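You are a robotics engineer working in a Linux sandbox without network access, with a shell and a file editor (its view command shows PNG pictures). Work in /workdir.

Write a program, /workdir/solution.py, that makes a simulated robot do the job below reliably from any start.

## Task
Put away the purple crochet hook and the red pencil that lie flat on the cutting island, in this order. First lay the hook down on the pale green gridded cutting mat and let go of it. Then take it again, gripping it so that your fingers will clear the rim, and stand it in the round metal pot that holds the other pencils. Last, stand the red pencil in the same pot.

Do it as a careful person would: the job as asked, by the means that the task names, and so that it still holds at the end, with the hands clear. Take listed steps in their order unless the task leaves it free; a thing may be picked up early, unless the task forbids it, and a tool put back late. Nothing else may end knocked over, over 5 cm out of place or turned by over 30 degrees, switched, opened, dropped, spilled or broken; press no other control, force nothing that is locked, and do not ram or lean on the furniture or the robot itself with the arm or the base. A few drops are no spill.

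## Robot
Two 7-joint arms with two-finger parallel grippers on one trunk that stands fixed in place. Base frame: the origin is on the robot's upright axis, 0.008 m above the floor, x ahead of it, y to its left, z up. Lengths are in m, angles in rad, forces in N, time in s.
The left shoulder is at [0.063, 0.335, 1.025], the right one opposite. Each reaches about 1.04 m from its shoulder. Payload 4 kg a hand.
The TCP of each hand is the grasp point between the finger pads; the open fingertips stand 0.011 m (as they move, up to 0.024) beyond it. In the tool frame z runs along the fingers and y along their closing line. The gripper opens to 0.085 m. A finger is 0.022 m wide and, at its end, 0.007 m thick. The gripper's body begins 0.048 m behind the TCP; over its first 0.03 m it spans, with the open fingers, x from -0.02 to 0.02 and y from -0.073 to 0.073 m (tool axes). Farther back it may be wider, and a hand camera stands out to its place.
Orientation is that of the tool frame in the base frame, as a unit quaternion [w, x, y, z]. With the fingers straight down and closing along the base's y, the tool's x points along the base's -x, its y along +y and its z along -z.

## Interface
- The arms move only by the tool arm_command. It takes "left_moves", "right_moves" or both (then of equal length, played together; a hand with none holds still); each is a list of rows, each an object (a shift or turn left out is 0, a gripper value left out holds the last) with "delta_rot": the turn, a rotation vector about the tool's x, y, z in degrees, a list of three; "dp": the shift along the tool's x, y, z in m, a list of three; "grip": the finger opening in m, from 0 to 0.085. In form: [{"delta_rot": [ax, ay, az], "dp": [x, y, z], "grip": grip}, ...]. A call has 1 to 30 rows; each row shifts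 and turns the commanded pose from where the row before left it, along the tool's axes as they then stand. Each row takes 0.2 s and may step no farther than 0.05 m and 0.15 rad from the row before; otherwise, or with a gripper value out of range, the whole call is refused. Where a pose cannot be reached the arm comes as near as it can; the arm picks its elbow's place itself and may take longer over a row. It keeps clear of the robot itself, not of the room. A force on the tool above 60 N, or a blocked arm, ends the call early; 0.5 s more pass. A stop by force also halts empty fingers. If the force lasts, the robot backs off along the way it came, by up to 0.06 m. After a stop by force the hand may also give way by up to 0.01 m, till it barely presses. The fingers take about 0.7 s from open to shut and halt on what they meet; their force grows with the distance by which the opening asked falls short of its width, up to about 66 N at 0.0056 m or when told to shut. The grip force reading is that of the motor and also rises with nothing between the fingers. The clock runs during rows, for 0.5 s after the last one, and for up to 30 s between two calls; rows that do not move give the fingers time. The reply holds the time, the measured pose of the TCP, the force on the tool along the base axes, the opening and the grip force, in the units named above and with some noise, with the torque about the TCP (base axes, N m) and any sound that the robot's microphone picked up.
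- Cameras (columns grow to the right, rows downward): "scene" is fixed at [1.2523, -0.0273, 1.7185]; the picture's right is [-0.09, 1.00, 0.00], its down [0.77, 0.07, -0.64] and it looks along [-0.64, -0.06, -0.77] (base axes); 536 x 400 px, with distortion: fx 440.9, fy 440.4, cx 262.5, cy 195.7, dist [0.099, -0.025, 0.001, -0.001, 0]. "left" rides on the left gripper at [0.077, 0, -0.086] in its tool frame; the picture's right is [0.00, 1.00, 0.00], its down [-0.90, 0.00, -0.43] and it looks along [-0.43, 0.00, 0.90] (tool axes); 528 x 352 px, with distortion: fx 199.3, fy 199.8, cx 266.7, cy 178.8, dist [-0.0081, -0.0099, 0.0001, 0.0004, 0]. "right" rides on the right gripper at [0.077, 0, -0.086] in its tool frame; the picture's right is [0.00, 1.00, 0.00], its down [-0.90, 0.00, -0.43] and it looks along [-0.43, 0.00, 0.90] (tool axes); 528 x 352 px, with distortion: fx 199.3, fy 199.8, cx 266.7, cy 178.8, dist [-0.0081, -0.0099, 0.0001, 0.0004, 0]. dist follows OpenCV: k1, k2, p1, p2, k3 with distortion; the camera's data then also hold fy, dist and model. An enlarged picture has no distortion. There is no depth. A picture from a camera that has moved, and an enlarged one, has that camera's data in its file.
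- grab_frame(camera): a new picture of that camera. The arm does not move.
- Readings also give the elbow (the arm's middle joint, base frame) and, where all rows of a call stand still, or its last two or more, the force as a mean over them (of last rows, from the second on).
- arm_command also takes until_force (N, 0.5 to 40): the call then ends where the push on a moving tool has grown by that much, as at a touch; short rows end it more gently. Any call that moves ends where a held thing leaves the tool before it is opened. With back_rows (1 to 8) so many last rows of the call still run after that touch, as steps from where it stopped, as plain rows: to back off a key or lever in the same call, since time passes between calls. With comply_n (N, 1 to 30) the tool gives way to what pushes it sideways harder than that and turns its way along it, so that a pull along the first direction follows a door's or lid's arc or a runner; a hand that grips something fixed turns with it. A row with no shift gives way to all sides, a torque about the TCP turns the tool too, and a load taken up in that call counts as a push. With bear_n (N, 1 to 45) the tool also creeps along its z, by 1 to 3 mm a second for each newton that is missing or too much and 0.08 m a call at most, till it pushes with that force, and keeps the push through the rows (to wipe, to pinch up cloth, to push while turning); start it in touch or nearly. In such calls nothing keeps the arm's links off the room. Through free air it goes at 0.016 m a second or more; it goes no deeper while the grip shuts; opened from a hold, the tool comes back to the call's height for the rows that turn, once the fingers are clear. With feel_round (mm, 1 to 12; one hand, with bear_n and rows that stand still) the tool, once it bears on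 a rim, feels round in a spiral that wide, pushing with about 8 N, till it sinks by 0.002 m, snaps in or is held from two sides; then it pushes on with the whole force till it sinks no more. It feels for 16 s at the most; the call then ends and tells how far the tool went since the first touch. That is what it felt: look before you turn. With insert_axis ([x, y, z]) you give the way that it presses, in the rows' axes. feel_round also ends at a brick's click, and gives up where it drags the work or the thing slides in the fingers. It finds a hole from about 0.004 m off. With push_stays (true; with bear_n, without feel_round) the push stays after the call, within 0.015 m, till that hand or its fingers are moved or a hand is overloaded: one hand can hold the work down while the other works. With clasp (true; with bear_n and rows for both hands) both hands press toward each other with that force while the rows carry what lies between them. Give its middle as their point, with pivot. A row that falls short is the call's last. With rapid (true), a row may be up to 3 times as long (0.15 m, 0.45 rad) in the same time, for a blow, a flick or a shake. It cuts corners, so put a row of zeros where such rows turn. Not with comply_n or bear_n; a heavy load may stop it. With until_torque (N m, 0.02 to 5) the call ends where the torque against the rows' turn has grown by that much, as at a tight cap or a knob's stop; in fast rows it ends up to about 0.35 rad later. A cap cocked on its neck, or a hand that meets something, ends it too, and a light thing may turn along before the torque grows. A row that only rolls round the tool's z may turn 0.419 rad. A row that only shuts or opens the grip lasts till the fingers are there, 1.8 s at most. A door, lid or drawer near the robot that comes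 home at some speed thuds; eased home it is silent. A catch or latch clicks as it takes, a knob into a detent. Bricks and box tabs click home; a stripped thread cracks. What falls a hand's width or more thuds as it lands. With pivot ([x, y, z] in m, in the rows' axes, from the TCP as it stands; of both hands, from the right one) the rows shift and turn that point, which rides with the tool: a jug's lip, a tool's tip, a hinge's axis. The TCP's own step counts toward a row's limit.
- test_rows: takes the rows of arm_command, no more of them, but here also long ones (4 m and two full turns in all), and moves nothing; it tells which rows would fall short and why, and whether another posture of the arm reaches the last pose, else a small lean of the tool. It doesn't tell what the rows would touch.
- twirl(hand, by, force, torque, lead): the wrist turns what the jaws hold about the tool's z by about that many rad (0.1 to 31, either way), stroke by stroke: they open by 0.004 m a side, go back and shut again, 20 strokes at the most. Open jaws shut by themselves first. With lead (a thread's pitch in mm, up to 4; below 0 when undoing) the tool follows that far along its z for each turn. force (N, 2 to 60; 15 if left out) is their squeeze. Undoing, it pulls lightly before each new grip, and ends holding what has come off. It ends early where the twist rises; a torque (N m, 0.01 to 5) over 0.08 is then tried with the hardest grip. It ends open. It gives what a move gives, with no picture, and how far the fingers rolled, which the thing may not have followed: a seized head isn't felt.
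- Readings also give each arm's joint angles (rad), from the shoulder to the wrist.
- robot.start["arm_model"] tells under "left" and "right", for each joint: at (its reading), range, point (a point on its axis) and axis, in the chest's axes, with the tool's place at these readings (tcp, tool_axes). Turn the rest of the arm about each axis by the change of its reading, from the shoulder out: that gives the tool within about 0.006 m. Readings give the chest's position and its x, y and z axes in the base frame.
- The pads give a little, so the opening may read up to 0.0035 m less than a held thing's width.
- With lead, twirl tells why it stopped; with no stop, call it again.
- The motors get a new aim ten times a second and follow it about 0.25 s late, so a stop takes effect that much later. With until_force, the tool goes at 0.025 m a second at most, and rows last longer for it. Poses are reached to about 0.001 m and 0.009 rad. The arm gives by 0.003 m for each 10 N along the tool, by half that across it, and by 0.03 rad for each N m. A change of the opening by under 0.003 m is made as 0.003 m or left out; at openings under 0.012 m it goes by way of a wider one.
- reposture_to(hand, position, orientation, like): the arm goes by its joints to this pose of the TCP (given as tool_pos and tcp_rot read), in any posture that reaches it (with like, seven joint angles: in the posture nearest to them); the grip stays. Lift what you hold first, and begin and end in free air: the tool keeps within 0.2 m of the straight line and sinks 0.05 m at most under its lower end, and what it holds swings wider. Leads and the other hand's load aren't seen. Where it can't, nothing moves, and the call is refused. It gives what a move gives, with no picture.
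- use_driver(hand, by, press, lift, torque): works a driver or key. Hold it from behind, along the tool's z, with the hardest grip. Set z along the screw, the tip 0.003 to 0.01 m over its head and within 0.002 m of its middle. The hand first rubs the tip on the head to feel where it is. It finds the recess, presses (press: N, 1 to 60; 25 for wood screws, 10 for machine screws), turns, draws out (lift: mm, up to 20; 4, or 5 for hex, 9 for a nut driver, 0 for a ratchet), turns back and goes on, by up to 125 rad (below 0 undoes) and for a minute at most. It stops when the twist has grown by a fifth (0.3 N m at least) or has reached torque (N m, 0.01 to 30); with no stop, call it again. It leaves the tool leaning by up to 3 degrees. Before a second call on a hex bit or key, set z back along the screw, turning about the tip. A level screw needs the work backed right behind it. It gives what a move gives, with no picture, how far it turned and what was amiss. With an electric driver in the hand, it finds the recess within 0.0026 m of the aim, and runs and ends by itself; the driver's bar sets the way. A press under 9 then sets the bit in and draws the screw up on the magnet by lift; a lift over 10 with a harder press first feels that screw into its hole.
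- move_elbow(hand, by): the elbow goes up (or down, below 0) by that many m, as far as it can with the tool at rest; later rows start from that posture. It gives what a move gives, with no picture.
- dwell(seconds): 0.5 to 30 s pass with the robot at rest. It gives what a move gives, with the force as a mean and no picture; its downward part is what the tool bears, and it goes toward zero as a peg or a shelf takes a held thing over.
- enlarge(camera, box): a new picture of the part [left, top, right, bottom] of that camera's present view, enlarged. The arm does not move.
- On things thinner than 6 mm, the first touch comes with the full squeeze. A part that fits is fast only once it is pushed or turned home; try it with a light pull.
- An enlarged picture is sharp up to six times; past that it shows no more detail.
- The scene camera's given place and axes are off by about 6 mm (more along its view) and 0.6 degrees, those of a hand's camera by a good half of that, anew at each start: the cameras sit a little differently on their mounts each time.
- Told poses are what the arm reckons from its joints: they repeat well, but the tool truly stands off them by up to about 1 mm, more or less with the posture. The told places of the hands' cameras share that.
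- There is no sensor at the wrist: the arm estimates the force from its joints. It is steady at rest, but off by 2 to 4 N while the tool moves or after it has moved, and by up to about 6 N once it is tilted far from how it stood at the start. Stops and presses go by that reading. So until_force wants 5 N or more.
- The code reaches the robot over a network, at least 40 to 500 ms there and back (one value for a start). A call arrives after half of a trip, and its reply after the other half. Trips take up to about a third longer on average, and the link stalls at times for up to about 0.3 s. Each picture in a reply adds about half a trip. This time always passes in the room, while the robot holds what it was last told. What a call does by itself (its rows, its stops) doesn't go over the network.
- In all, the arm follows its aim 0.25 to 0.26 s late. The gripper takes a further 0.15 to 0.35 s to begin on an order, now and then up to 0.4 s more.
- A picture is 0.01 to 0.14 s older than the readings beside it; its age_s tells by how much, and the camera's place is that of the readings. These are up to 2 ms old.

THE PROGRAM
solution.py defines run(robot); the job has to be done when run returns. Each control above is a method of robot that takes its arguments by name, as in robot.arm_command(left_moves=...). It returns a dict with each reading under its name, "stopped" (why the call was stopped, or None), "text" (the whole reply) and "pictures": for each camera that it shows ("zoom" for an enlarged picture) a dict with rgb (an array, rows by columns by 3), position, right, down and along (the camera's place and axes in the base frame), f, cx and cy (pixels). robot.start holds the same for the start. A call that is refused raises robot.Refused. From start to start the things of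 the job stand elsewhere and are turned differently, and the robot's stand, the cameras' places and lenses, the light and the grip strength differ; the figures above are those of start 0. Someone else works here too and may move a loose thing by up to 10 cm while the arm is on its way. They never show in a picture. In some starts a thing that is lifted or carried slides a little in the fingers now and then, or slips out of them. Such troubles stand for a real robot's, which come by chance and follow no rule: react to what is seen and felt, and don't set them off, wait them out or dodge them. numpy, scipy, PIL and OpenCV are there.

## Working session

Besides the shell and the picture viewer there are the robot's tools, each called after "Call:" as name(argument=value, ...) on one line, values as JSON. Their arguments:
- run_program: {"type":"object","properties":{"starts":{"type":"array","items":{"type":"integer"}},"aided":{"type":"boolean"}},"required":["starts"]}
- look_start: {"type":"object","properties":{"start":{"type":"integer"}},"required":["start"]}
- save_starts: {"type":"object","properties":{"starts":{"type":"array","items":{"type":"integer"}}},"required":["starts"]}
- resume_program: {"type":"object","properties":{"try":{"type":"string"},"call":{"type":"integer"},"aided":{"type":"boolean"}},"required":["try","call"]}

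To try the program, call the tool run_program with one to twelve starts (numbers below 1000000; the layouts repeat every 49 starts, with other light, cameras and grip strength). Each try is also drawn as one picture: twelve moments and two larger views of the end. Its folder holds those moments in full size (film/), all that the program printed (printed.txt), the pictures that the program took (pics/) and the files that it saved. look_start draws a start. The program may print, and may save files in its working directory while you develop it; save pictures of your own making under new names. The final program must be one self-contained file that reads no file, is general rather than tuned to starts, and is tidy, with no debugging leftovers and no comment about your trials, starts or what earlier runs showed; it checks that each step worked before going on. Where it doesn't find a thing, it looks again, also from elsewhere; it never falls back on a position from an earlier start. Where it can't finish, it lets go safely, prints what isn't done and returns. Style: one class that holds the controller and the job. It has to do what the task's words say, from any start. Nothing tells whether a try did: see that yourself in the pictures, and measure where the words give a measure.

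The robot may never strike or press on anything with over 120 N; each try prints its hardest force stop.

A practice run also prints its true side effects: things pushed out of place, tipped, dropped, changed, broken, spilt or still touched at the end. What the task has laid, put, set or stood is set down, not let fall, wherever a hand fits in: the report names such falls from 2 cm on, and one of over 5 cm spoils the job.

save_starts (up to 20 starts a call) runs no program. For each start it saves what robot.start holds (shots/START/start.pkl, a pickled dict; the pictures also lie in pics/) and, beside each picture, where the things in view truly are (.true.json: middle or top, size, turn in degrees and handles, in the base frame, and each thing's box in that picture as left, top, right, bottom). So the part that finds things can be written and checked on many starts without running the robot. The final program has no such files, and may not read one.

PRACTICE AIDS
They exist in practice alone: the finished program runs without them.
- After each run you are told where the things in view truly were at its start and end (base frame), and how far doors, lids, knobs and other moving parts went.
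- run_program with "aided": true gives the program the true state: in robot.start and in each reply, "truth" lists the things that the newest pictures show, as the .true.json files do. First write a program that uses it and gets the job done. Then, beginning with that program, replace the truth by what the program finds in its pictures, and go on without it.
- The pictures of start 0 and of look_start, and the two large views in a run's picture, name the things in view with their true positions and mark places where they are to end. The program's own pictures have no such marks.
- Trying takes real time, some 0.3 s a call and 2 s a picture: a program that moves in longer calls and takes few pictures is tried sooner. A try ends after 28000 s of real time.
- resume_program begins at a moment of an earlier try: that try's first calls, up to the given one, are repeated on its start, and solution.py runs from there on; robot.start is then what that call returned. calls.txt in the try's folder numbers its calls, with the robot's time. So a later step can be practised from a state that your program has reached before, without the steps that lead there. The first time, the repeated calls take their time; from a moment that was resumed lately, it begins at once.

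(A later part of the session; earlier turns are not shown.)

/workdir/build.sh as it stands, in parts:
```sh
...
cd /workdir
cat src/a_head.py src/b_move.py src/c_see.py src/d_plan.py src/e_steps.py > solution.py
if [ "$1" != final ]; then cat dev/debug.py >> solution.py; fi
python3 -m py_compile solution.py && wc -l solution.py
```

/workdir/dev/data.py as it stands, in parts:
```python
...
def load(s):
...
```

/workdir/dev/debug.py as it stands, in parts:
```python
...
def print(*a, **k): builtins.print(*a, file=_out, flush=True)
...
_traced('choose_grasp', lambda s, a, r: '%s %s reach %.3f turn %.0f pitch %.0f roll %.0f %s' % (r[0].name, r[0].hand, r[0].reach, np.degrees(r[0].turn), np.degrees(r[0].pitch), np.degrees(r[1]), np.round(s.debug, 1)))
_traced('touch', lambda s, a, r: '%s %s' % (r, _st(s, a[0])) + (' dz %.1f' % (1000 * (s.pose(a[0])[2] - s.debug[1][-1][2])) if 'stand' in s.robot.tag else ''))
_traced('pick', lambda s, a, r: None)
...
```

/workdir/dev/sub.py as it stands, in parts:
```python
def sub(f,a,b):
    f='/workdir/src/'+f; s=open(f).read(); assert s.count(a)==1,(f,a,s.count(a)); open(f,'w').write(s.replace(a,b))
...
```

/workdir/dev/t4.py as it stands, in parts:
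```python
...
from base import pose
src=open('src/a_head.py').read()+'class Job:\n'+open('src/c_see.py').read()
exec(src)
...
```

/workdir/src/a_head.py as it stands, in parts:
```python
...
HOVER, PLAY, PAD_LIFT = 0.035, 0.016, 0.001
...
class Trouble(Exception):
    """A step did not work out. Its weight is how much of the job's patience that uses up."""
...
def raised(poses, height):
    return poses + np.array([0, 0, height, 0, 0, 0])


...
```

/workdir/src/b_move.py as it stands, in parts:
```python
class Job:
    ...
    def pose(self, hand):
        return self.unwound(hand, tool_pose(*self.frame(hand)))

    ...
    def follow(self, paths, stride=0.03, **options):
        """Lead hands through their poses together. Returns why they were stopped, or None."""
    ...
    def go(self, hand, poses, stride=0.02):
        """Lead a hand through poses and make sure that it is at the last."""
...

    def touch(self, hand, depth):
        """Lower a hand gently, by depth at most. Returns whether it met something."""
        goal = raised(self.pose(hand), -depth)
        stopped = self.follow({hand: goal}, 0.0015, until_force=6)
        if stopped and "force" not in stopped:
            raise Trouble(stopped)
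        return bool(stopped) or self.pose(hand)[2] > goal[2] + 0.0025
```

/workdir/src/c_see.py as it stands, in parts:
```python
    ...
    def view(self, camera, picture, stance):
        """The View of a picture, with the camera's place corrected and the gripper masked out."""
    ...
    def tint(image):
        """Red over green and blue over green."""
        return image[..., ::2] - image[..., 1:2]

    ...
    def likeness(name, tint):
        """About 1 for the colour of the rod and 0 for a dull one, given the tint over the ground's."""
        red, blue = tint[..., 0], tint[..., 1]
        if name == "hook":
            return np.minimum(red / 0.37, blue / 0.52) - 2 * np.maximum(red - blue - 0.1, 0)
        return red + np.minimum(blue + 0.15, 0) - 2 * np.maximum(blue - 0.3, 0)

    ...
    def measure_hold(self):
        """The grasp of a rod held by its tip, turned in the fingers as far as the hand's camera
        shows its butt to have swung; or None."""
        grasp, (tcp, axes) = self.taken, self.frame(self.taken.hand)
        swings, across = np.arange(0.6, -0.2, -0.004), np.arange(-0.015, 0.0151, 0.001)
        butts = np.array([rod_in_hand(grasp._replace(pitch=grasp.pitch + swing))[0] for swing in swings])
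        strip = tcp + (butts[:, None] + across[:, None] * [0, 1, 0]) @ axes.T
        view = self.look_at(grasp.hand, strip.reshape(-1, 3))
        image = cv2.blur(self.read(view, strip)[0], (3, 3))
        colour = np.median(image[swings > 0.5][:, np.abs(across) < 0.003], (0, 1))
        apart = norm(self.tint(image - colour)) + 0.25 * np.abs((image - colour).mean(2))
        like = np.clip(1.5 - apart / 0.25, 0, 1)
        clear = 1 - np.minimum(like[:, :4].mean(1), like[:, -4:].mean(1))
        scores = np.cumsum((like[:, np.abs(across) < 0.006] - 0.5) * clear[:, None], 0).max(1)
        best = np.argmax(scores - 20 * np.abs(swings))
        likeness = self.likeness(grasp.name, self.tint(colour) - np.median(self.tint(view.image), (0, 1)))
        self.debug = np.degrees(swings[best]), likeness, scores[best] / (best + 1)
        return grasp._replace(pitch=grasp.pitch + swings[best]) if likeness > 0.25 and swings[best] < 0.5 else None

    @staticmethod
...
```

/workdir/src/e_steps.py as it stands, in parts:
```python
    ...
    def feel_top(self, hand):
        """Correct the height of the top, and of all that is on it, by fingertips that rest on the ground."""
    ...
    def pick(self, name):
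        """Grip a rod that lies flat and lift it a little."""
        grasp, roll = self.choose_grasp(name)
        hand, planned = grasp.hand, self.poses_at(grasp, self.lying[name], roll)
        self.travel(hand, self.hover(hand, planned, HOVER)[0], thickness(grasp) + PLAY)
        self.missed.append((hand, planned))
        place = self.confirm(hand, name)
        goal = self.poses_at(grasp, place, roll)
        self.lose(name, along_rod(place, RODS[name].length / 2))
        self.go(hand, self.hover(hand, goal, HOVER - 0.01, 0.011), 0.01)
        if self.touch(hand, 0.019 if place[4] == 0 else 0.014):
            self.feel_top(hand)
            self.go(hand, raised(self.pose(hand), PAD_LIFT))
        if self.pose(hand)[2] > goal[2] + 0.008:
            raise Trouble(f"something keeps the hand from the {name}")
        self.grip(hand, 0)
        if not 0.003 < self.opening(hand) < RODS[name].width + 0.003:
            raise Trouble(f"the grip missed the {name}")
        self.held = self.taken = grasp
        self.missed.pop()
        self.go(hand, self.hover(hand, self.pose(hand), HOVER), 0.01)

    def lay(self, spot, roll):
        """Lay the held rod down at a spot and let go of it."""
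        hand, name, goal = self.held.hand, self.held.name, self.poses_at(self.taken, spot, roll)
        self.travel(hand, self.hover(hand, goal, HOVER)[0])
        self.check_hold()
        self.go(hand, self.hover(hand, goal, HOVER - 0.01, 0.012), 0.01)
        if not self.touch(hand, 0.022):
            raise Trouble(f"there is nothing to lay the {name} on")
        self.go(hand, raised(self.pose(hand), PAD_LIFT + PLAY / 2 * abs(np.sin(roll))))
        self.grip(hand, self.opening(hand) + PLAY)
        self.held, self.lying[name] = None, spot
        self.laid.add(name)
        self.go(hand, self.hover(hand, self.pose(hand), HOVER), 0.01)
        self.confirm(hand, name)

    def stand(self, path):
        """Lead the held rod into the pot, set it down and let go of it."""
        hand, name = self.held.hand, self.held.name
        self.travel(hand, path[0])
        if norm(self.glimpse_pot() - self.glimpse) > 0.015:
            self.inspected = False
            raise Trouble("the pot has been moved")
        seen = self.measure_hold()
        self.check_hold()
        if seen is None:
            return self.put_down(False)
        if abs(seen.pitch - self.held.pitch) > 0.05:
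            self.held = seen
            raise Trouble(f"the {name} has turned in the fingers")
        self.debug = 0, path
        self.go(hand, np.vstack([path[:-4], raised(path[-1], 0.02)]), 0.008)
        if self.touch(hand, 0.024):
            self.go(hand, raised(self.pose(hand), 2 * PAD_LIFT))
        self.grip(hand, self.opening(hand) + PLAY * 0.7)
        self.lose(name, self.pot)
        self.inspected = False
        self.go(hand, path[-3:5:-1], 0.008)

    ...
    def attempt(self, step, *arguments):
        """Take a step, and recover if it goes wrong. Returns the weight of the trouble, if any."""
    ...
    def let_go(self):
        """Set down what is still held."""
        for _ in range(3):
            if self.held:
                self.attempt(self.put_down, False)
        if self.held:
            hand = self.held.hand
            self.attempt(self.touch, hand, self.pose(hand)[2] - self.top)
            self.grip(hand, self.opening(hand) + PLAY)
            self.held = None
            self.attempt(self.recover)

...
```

View /workdir/runs/021_start56/pics/097_zoom.png

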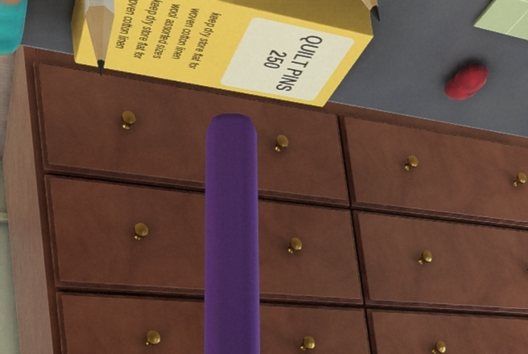

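```bash
cd /workdir && cp -r src src_v4 && python3 - <<'E'
import sys; sys.path.insert(0,'dev')
from sub import sub
sub('src/c_see.py','''        likeness = self.likeness(grasp.name, self.tint(colour) - np.median(self.tint(view.image), (0, 1)))
        self.debug = np.degrees(swings[best]), likeness, scores[best] / (best + 1)
        return grasp._replace(pitch=grasp.pitch + swings[best]) if likeness > 0.25 and swings[best] < 0.5 else None
''','''        self.debug = np.degrees(swings[best]), scores[best] / (best + 1)
        if scores[best] < 0.28 * best or swings[best] > 0.45:
            return None
        return grasp._replace(pitch=grasp.pitch + swings[best])
''')
sub('src/b_move.py','''    def touch(self, hand, depth):
        """Lower a hand gently, by depth at most. Returns whether it met something."""
        goal = raised(self.pose(hand), -depth)
        stopped = self.follow({hand: goal}, 0.0015, until_force=6)
        if stopped and "force" not in stopped:
            raise Trouble(stopped)
        return bool(stopped) or self.pose(hand)[2] > goal[2] + 0.0025
''','''    def touch(self, hand, height, beyond):
        """Lower a hand gently to a height or somewhat beyond. Returns whether it met something.
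        The force reading is rough, so a stop that comes early is put to the test once more."""
        goal = raised(self.pose(hand), height - beyond - self.pose(hand)[2])
        for _ in range(2):
            stopped = self.follow({hand: goal}, 0.0015, until_force=6)
            if stopped and "force" not in stopped:
                raise Trouble(stopped)
            if self.pose(hand)[2] < height + 0.004:
                break
        return bool(stopped) or self.pose(hand)[2] > goal[2] + 0.0025
''')
sub('src/e_steps.py','''        if self.touch(hand, 0.019 if place[4] == 0 else 0.014):
            self.feel_top(hand)
            self.go(hand, raised(self.pose(hand), PAD_LIFT))
''','''        if self.touch(hand, goal[2], 0.008 if place[4] == 0 else 0.003):
            self.feel_top(hand)
            self.go(hand, raised(self.pose(hand), PAD_LIFT - 0.8 * PLAY * abs(np.sin(roll))))
''')
sub('src/e_steps.py','if not self.touch(hand, 0.022):','if not self.touch(hand, goal[2], 0.010):')
sub('src/e_steps.py','if self.touch(hand, 0.024):','if self.touch(hand, path[-1, 2], 0.004):')
sub('src/e_steps.py','self.attempt(self.touch, hand, self.pose(hand)[2] - self.top)','self.attempt(self.touch, hand, self.top, 0)')
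sub('dev/debug.py',"""(' dz %.1f' % (1000 * (s.pose(a[0])[2] - s.debug[1][-1][2])) if 'stand' in s.robot.tag else '')""","""(' %s %.1f' % ('dz' if s.robot.tag.endswith('stand') else 'over', 1000 * (s.pose(a[0])[2] - a[1])))""")
E
cat dev/sub.py | head -20; grep -n "touch\|FINAL\|measure_hold\|check_hold" runs/021_start68/dbg.txt | tail -8 | cut -c1-200; python3 - <<'E'
import pickle,numpy as np
start,log,keep=pickle.load(open('/workdir/runs/021_start68/log.pkl','rb'))
idx=[i for i,l in enumerate(log) if 'stand' in l[3]]
for i in range(idx[-1]-6,idx[-1]+3):
    n,k,r,tag=log[i]
    if 'clock' not in r: continue
    h=min(('left','right'),key=lambda h:r[h+'_tool_pos'][2])
    print(i+1,n,k,tag,r['clock'],r[h+'_tool_pos'],r[h+'_contact_force'],r[h+'_grip_width'])
    pot=[t for t in r['truth'] if t['name']=='pencil pot']
    for t in r['truth']:
        if t['name']=='pencil' and abs(t['size'][2]-.16)<.001 and pot: print('     ',((np.array(t['centre'])-pot[0]['centre'])*1000).round(),t.get('yaw'),t.get('tilt'),t.get('foot_top_z'),pot[0]['centre'])
E
```

```text
def sub(f,a,b):
    f='/workdir/src/'+f; s=open(f).read(); assert s.count(a)==1,(f,a,s.count(a)); open(f,'w').write(s.replace(a,b))
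def between(f,a,b,new):
    f='/workdir/src/'+f; s=open(f).read(); assert s.count(a)==1,(f,a,s.count(a)); i=s.index(a); k=s.index(b,i+1); open(f,'w').write(s[:i]+new+s[k:])
28:[93 171] touch True [ 0.52   0.009  1.069  1.045 -0.729  0.035] F[-0.2, 1.0, 5.8] dz -0.7
33:   FINAL hook [-16. -28.  15.] span 0.143 73
42:[135 237] touch True [ 0.515 -0.078  0.947 -0.056  0.873 -0.07 ] F[-1.8, -2.0, 3.1]
45:[144 251] measure_hold pencil True [1.15 1.09 0.44] true swing 2.4
46:[144 251] check_hold pencil w0.0076 centre err al 2.3 ac -2.5 y -0.7
47:[146 262] touch True [ 0.522  0.023  1.077 -1.038 -0.548 -0.004] F[1.3, -0.8, 1.5] dz -2.0
53:   FINAL hook [-16. -28.  15.] span 0.143 73
54:   FINAL pencil [ 1. 10. 10.] span 0.132 37
145 arm_command {} /stand 257.9 [0.5229, 0.0229, 1.0986] [0.8, -1.2, -1.0] 0.0076
      [-9. 19. 45.] -121.0 8 [0.947, 1.107] [0.526, 0.015, 0.982]
      [36. 11. 24.] 168.0 8 [0.926, 1.086] [0.526, 0.015, 0.982]
146 arm_command {'until_force': 6} /stand/touch 262.1 [0.5218, 0.0233, 1.0774] [1.3, -0.8, 1.5] 0.0076
      [-10.  20.  24.] -121.0 8 [0.926, 1.086] [0.526, 0.015, 0.982]
      [36. 11. 23.] 168.0 8 [0.926, 1.085] [0.526, 0.015, 0.982]
147 arm_command {} /stand 263.0 [0.5219, 0.0234, 1.0774] [1.5, -0.5, -0.8] 0.0076
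      [-10.  20.  24.] -121.0 8 [0.926, 1.086] [0.526, 0.015, 0.982]
      [36. 11. 24.] 168.0 8 [0.926, 1.085] [0.526, 0.015, 0.982]
148 arm_command {} /stand 263.9 [0.5218, 0.0234, 1.0786] [1.0, -0.5, -1.5] 0.0076
      [-10.  19.  25.] -121.0 8 [0.927, 1.087] [0.526, 0.015, 0.982]
      [36. 11. 24.] 168.0 8 [0.926, 1.085] [0.526, 0.015, 0.982]
149 arm_command {} /stand 265.2 [0.5218, 0.0234, 1.0788] [1.1, -0.6, -1.5] 0.0184
      [-16.  20.  18.] -120.0 24 [0.926, 1.075] [0.526, 0.015, 0.982]
      [36. 11. 24.] 168.0 8 [0.926, 1.085] [0.526, 0.015, 0.982]
150 arm_command {} /stand 268.4 [0.5084, -0.0035, 1.1702] [1.0, 0.3, -3.8] 0.0184
      [ 1. 10. 10.] -120.0 37 [0.926, 1.058] [0.526, 0.015, 0.982]
      [36. 11. 24.] 168.0 8 [0.926, 1.085] [0.526, 0.015, 0.982]Traceback (most recent call last):
  File "<stdin>", line 3, in <module>
  File "/workdir/dev/sub.py", line 2, in sub
    f='/workdir/src/'+f; s=open(f).read(); assert s.count(a)==1,(f,a,s.count(a)); open(f,'w').write(s.replace(a,b))
                           ~~~~^^^
FileNotFoundError: [Errno 2] No such file or directory: '/workdir/src/src/c_see.py'
```

```bash
cd /workdir && python3 - <<'E'
import sys; sys.path.insert(0,'dev')
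from sub import sub
sub('c_see.py','''        likeness = self.likeness(grasp.name, self.tint(colour) - np.median(self.tint(view.image), (0, 1)))
        self.debug = np.degrees(swings[best]), likeness, scores[best] / (best + 1)
        return grasp._replace(pitch=grasp.pitch + swings[best]) if likeness > 0.25 and swings[best] < 0.5 else None
''','''        self.debug = np.degrees(swings[best]), scores[best] / (best + 1)
        if scores[best] < 0.28 * best or swings[best] > 0.45:
            return None
        return grasp._replace(pitch=grasp.pitch + swings[best])
''')
sub('b_move.py','''    def touch(self, hand, depth):
        """Lower a hand gently, by depth at most. Returns whether it met something."""
        goal = raised(self.pose(hand), -depth)
        stopped = self.follow({hand: goal}, 0.0015, until_force=6)
        if stopped and "force" not in stopped:
            raise Trouble(stopped)
        return bool(stopped) or self.pose(hand)[2] > goal[2] + 0.0025
''','''    def touch(self, hand, height, beyond):
        """Lower a hand gently to a height or somewhat beyond. Returns whether it met something.
        The force reading is rough, so a stop that comes early is put to the test once more."""
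        goal = raised(self.pose(hand), height - beyond - self.pose(hand)[2])
        for _ in range(2):
            stopped = self.follow({hand: goal}, 0.0015, until_force=6)
            if stopped and "force" not in stopped:
                raise Trouble(stopped)
            if self.pose(hand)[2] < height + 0.004:
                break
        return bool(stopped) or self.pose(hand)[2] > goal[2] + 0.0025
''')
sub('e_steps.py','''        if self.touch(hand, 0.019 if place[4] == 0 else 0.014):
            self.feel_top(hand)
            self.go(hand, raised(self.pose(hand), PAD_LIFT))
''','''        if self.touch(hand, goal[2], 0.008 if place[4] == 0 else 0.003):
            self.feel_top(hand)
            self.go(hand, raised(self.pose(hand), PAD_LIFT - 0.8 * PLAY * abs(np.sin(roll))))
''')
sub('e_steps.py','if not self.touch(hand, 0.022):','if not self.touch(hand, goal[2], 0.010):')
sub('e_steps.py','if self.touch(hand, 0.024):','if self.touch(hand, path[-1, 2], 0.004):')
sub('e_steps.py','self.attempt(self.touch, hand, self.pose(hand)[2] - self.top)','self.attempt(self.touch, hand, self.top, 0)')
sub('../dev/debug.py',"""(' dz %.1f' % (1000 * (s.pose(a[0])[2] - s.debug[1][-1][2])) if 'stand' in s.robot.tag else '')""","""(' %s %.1f' % ('dz' if s.robot.tag.endswith('stand') else 'over', 1000 * (s.pose(a[0])[2] - a[1])))""")
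E
./build.sh; sed -n 1,235p src/c_see.py
```

```text
1359 solution.py
    # ------------------------------------------------------------------ pictures

    def snap(self, camera, box):
        """An enlarged picture, with the pose and the opening of the hand that took it."""
        picture = self.robot.enlarge(camera=camera, box=[int(v) for v in box])["pictures"]["zoom"]
        return picture, ((*self.frame(camera), self.opening(camera)) if camera in HANDS else None)

    def view(self, camera, picture, stance):
        """The View of a picture, with the camera's place corrected and the gripper masked out."""
        image = np.log(picture["rgb"].astype(np.float32) + 8)
        eye = np.array(picture["position"], float)
        if stance:
            eye += stance[1] @ self.mount[camera]
        lens = np.array([[picture["f"], 0, picture["cx"]], [0, picture["f"], picture["cy"]], [0, 0, 1]])
        turn = lens @ np.array([picture["right"], picture["down"], picture["along"]])
        matrix = np.c_[turn, -turn @ eye]
        valid = np.ones(image.shape[:2], np.float32)
        if stance:
            tcp, axes, opening = stance
            spheres = hand_spheres(opening)
            spheres = spheres[spheres[:, 2] > -0.09]
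            centres = tcp + spheres[:, :3] @ axes.T
            rays = (centres - eye) / norm(centres - eye)[:, None]
            across = np.cross(rays, axes[:, 1])
            across /= norm(across)[:, None]
            arc = np.linspace(0, 2 * np.pi, 16, endpoint=False)[:, None, None]
            ring = (np.cos(arc) * across + np.sin(arc) * np.cross(rays, across)) * (spheres[:, 3:] + 0.0025)
            for outline in project(matrix, centres + ring).transpose(1, 0, 2):
                cv2.fillPoly(valid, [np.clip(outline, -9999, 9999).astype(np.int32)], 0)
        return View(image, valid, matrix)

    def look_at(self, camera, points):
        """A View of just as much of the camera's field as shows the points."""
        lens = self.robot.start["pictures"][camera]
        eye, turn = np.array(lens["position"]), np.array([lens["right"], lens["down"], lens["along"]])
        if camera in HANDS:
            tcp, axes = self.frame(camera)
            eye, turn = tcp + axes @ CAMERA, turn @ self.frame(camera, self.robot.start)[1] @ axes.T
        pixels = project(np.c_[turn, -turn @ eye], points) * lens["f"] + [lens["cx"], lens["cy"]]
        size = np.array(lens["rgb"].shape[1::-1])
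        low = np.clip(pixels.min(0), 0, size - 60)
        high = np.clip(pixels.max(0), low + 60, size)
        return self.view(camera, *self.snap(camera, [*low, *high]))

    @staticmethod
    def block(centre, half, bottom, top):
        """The corners of an upright square block."""
        return np.array([[centre[0] + x, centre[1] + y, z]
                         for x, y, z in product((-half, half), (-half, half), (bottom, top))])

    @staticmethod
    def level_grid(corner, shape, step, height):
        rows, columns = np.indices(shape)
        return np.dstack([corner[0] + rows * step, corner[1] + columns * step, np.full(shape, height)])

    @staticmethod
    def read(view, points):
        """The log colours that a view shows at a grid of points, and which of them it shows."""
        pixels = project(view.matrix, points)
        return sample(view.image, pixels), sample(view.valid, pixels) > 0.99

    @staticmethod
    def tint(image):
        """Red over green and blue over green."""
        return image[..., ::2] - image[..., 1:2]

    def calibrate(self, hand, shots):
        """Find how a camera sits on its mount from the edges of the open finger pads."""
        tcp, axes, opening = shots[0][1]
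        matrix = self.view(hand, *shots[0]).matrix
        inner, outer, tip = opening / 2, opening / 2 + 0.0066, 0.011
        edges = np.array([[(0.011, inner, tip), (0.011, outer, tip)], [(0.011, inner, tip), (-0.011, inner, tip)],
                          [(-0.011, inner, tip), (-0.011, inner, -0.02)], [(0.011, inner, tip), (0.011, inner, -0.02)],
                          [(0.011, outer, tip), (0.011, outer, -0.02)]])
        edges = np.concatenate([edges, edges * [1, -1, 1]])
        steps = np.linspace(0.15, 0.85, 8)[:, None]
        points = (edges[:, :1] * (1 - steps) + edges[:, 1:] * steps).reshape(-1, 3)
        run = np.diff(project(matrix, tcp + edges @ axes.T), axis=1)[:, 0]
        normals = np.repeat(run[:, ::-1] * [1, -1] / norm(run)[:, None], len(steps), 0)
        greys = [np.log(picture["rgb"].mean(2).astype(np.float32) + 8) for picture, _ in shots]
        shift = np.zeros(3)
        for span, blur in ((0.008, 1.5), (0.0012, 0.8)):
            tried = shift + np.array(list(product(np.linspace(-span, span, 21), repeat=3)))
            pixels = project(matrix, tcp + (points - tried[:, None]) @ axes.T)
            score = 0
            for grey in greys:
                slope = np.dstack(np.gradient(cv2.GaussianBlur(grey, (0, 0), blur))[::-1])
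                score = score + np.sqrt(np.abs(dot(sample(slope, pixels), normals))).mean(1)
            shift = tried[np.argmax(score)]
        self.mount[hand] = self.mount[hand] + shift

    # ------------------------------------------------------------------ finding things

    @classmethod
    def stereo(cls, views, heights, shrink):
        """Points on the edges that the views agree on, found by sweeping a level plane."""
        def small(image):
            return cv2.resize(image, None, fx=1 / shrink, fy=1 / shrink, interpolation=cv2.INTER_AREA)

        def plane(matrix, height):
            return np.c_[matrix[:, :2], matrix[:, 2] * height + matrix[:, 3]]

        def mismatch(difference):
            return cv2.blur(cv2.transform(np.abs(difference), np.ones((1, 3))), (7, 7))

        scale = np.array([[1, 0, (1 - shrink) / 2], [0, 1, (1 - shrink) / 2], [0, 0, shrink]]) / shrink
        views = [View(small(v.image), small(v.valid), scale @ v.matrix) for v in views]
        smooth = [cv2.GaussianBlur(v.image, (0, 0), 0.9) for v in views]
        details = [image - cv2.GaussianBlur(image, (0, 0), 3.5) for image in smooth]
        size, cloud = views[0].valid.shape[::-1], []
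        for index, view in enumerate(views):
            costs = np.empty((len(heights), *view.valid.shape), np.float32)
            for level, height in enumerate(heights):
                first, second = np.full((2, *view.valid.shape), 9, np.float32)
                for other in set(range(len(views))) - {index}:
                    warp = plane(views[other].matrix, height) @ np.linalg.inv(plane(view.matrix, height))
                    seen, valid = (cv2.warpPerspective(a, warp, size, flags=cv2.INTER_LINEAR | cv2.WARP_INVERSE_MAP)
                                   for a in (details[other], views[other].valid))
                    cost = mismatch(seen - details[index]) + 9 * (1 - valid)
                    first, second = np.minimum(first, cost), np.minimum(second, np.maximum(first, cost))
                costs[level] = (first + second) / 2
            best = np.clip(costs.argmin(0), 1, len(heights) - 2)
            below, least, above = (np.take_along_axis(costs, best[None] + k, 0)[0] for k in (-1, 0, 1))
            costs[np.abs(heights[:, None, None] - heights[best]) < 0.007 + 0.006 * shrink] = 9
            sure = (least < 0.6 * mismatch(details[index])) & (least < 0.7 * costs.min(0))
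            sure &= (least <= np.minimum(below, above)) & (cv2.erode(view.valid, disc(3)) > 0.99)
            sure = cv2.morphologyEx(sure.astype(np.uint8), cv2.MORPH_OPEN, np.ones((3, 3))) > 0
            edge = np.hypot(*np.gradient(smooth[index], axis=(0, 1))).sum(2)
            sure &= edge > 0.75 * cv2.dilate(edge, disc(6))
            part = (below - above) / np.maximum(2 * (np.maximum(below, above) - least), 1e-6)
            level = (heights[best] + np.clip(part, -0.5, 0.5) * (heights[1] - heights[0]))[sure]
            rows, columns = np.nonzero(sure)
            eye, rays = cls.eye(view), np.c_[columns, rows, np.ones(len(rows))] @ np.linalg.inv(view.matrix[:, :3]).T
            cloud.append(eye + rays * ((level - eye[2]) / rays[:, 2])[:, None])
        return cloud

    @staticmethod
    def agreed(clouds, within):
        """The points of several clouds that another cloud has too."""
        kept = []
        for index, cloud in enumerate(clouds):
            others = cKDTree(np.vstack(clouds[:index] + clouds[index + 1:]))
            kept.append(cloud[others.query(cloud, distance_upper_bound=within)[0] < within])
        return np.vstack(kept)

    @staticmethod
    def cells(points):
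        """The map cells of points."""
        index = np.rint((points[..., :2] - MAP_CORNER) / CELL).astype(int)
        return np.clip(index[..., 0], 0, MAP_SHAPE[0] - 1), np.clip(index[..., 1], 0, MAP_SHAPE[1] - 1)

    def map_heights(self, views):
        """Set the height of the top and the relief of what lies on it, from each hand's views."""
        levels, self.relief, flat = [], np.zeros(MAP_SHAPE), np.zeros(MAP_SHAPE, bool)
        heights = np.arange(EYE_HEIGHT - 0.47, EYE_HEIGHT - 0.2, 0.004)
        for series in views.values():
            cloud = self.agreed(self.stereo(series, heights, 1) + self.stereo(series, heights[::2], 2), 0.005)
            cloud = cloud[np.unique(np.rint(cloud / 0.012), axis=0, return_index=True)[1]], cloud
            counts = [np.sum(np.abs(cloud[0][:, 2] - height) < 0.005) for height in heights]
            level = np.median(cloud[0][np.abs(cloud[0][:, 2] - heights[np.argmax(counts)]) < 0.007, 2])
            above = cloud[1][:, 2] - level + MAT_THICKNESS
            np.maximum.at(self.relief, self.cells(cloud[1]), np.where(above > 0.016, above, 0))
            flat[self.cells(cloud[1][np.abs(above - MAT_THICKNESS) < 0.008])] = True
            levels.append(level - MAT_THICKNESS / 2)
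        self.top = np.median(self.felt or levels)
        return flat

    def map_surfaces(self, views, flat):
        """Set which map cells are the mat and which of them are bare. Returns the colours of all
        cells and which of the others are free of edges."""
        grid = self.level_grid(MAP_CORNER, MAP_SHAPE, CELL, self.top + MAT_THICKNESS)
        layers, slopes = [], []
        for series in views.values():
            stack = []
            for view in series:
                image, valid = self.read(view._replace(image=cv2.GaussianBlur(view.image, (0, 0), 1.2)), grid)
                stack.append(np.where(valid[..., None], image, np.nan))
                slopes.append(np.hypot(*np.gradient(stack[-1], axis=(0, 1))).max(2))
            if layers:
                stack = stack - middle((middle(stack) - middle(layers)).reshape(-1, 3))
            layers += list(stack)
        mosaic = middle(layers)
        plain = middle(slopes) < 0.07
        tint, light = self.tint(mosaic), mosaic[..., 1]
        bright = light > np.nanpercentile(light[flat], 90) - 0.4
        labels, count = ndimage.label(ndimage.binary_opening(bright, disc(3)))
        inner = ndimage.binary_erosion(labels > 0, disc(3))
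        marks = ndimage.sum(flat & inner, labels, np.arange(1, count + 1))
        if not count or marks.max() < 30:
            raise Trouble("the cutting mat was not found")
        self.mat = ndimage.binary_fill_holes(labels == 1 + np.argmax(marks))
        depth = ndimage.distance_transform_edt(self.mat) * CELL
        colour = middle(mosaic[(depth > 0.01) & (depth < 0.04)])
        off = tint - self.tint(colour)
        bluer = np.clip(np.nanpercentile(off[depth > 0.01, 1], 90) / 2, 0.04, 0.1)
        bare = self.mat & (np.abs(off[..., 0]) < 0.1) & (off[..., 1] < bluer) & (light > colour[1] - 0.3)
        bare = ndimage.median_filter(bare, 3)
        for things in (self.mat & ~bare, ~ndimage.binary_dilation(self.mat, disc(2)) & ~plain):
            labels = ndimage.label(ndimage.binary_fill_holes(things))[0]
            for label, box in enumerate(ndimage.find_objects(labels), 1):
                thing = labels[box] == label
                if thing.sum() >= 8 and max(thing.shape) * CELL < 0.065:
                    self.relief[box] = np.maximum(self.relief[box], 0.02 * thing)
        self.bare = bare & (self.relief == 0)
        return mosaic, plain & ~self.mat & (self.relief == 0)

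    def map_free_top(self, plain):
        """Set which map cells are the empty top between the mat, the pot and the rods, and how far
        each cell is from that part of the island."""
        marks = np.transpose(self.cells(np.array([self.pot, *(place[:3] for place in self.lying.values())])))
        hull, ring = np.zeros(MAP_SHAPE, np.uint8), np.zeros(MAP_SHAPE, np.uint8)
        cv2.fillPoly(hull, [cv2.convexHull(np.vstack([np.argwhere(self.mat), marks])[:, ::-1].astype(np.int32))], 1)
        for row, column in marks[1:]:
            cv2.circle(ring, (int(column), int(row)), 7, 1)
        labels = ndimage.label(ndimage.binary_opening(plain, disc(2)))[0]
        counts = np.bincount(labels[ring > 0], minlength=2)
        self.free = (labels == 1 + np.argmax(counts[1:])) & (cv2.dilate(hull, disc(5)) > 0)
        self.astray = ndimage.distance_transform_edt((hull == 0) | (self.relief > 0.025)) * CELL

    def tidy_relief(self, mosaic):
        """Drop tall specks, and fill in tall things between their edges wherever the top doesn't show."""
        for least in (0.1, 0.06):
            support = cv2.filter2D((self.relief > least - 0.02).astype(np.float32), -1, disc(8))
            self.relief[(self.relief > least) & (support < 16)] = 0
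        tall = np.where(self.relief > 0.025, self.relief, 0).astype(np.float32)
        filled = cv2.dilate(cv2.morphologyEx(tall, cv2.MORPH_CLOSE, disc(40)), disc(8))
        clear = np.zeros(MAP_SHAPE, bool)
        for name, place in self.lying.items():
            clear[self.cells(along_rod(place, np.arange(0, RODS[name].length, CELL / 2)))] = True
        clear = ndimage.binary_dilation(clear, disc(4)) | self.mat | self.free
        clear |= np.abs(mosaic - middle(mosaic[self.free])).max(2) < 0.25
        clear |= norm(self.level_grid(MAP_CORNER, MAP_SHAPE, CELL, self.top) - self.pot) < POT_RADIUS + 0.03
        self.relief = np.maximum(self.relief, filled * ndimage.binary_opening(~clear, disc(3)))

    def rim_scores(self, views, corner, shape, step):
```

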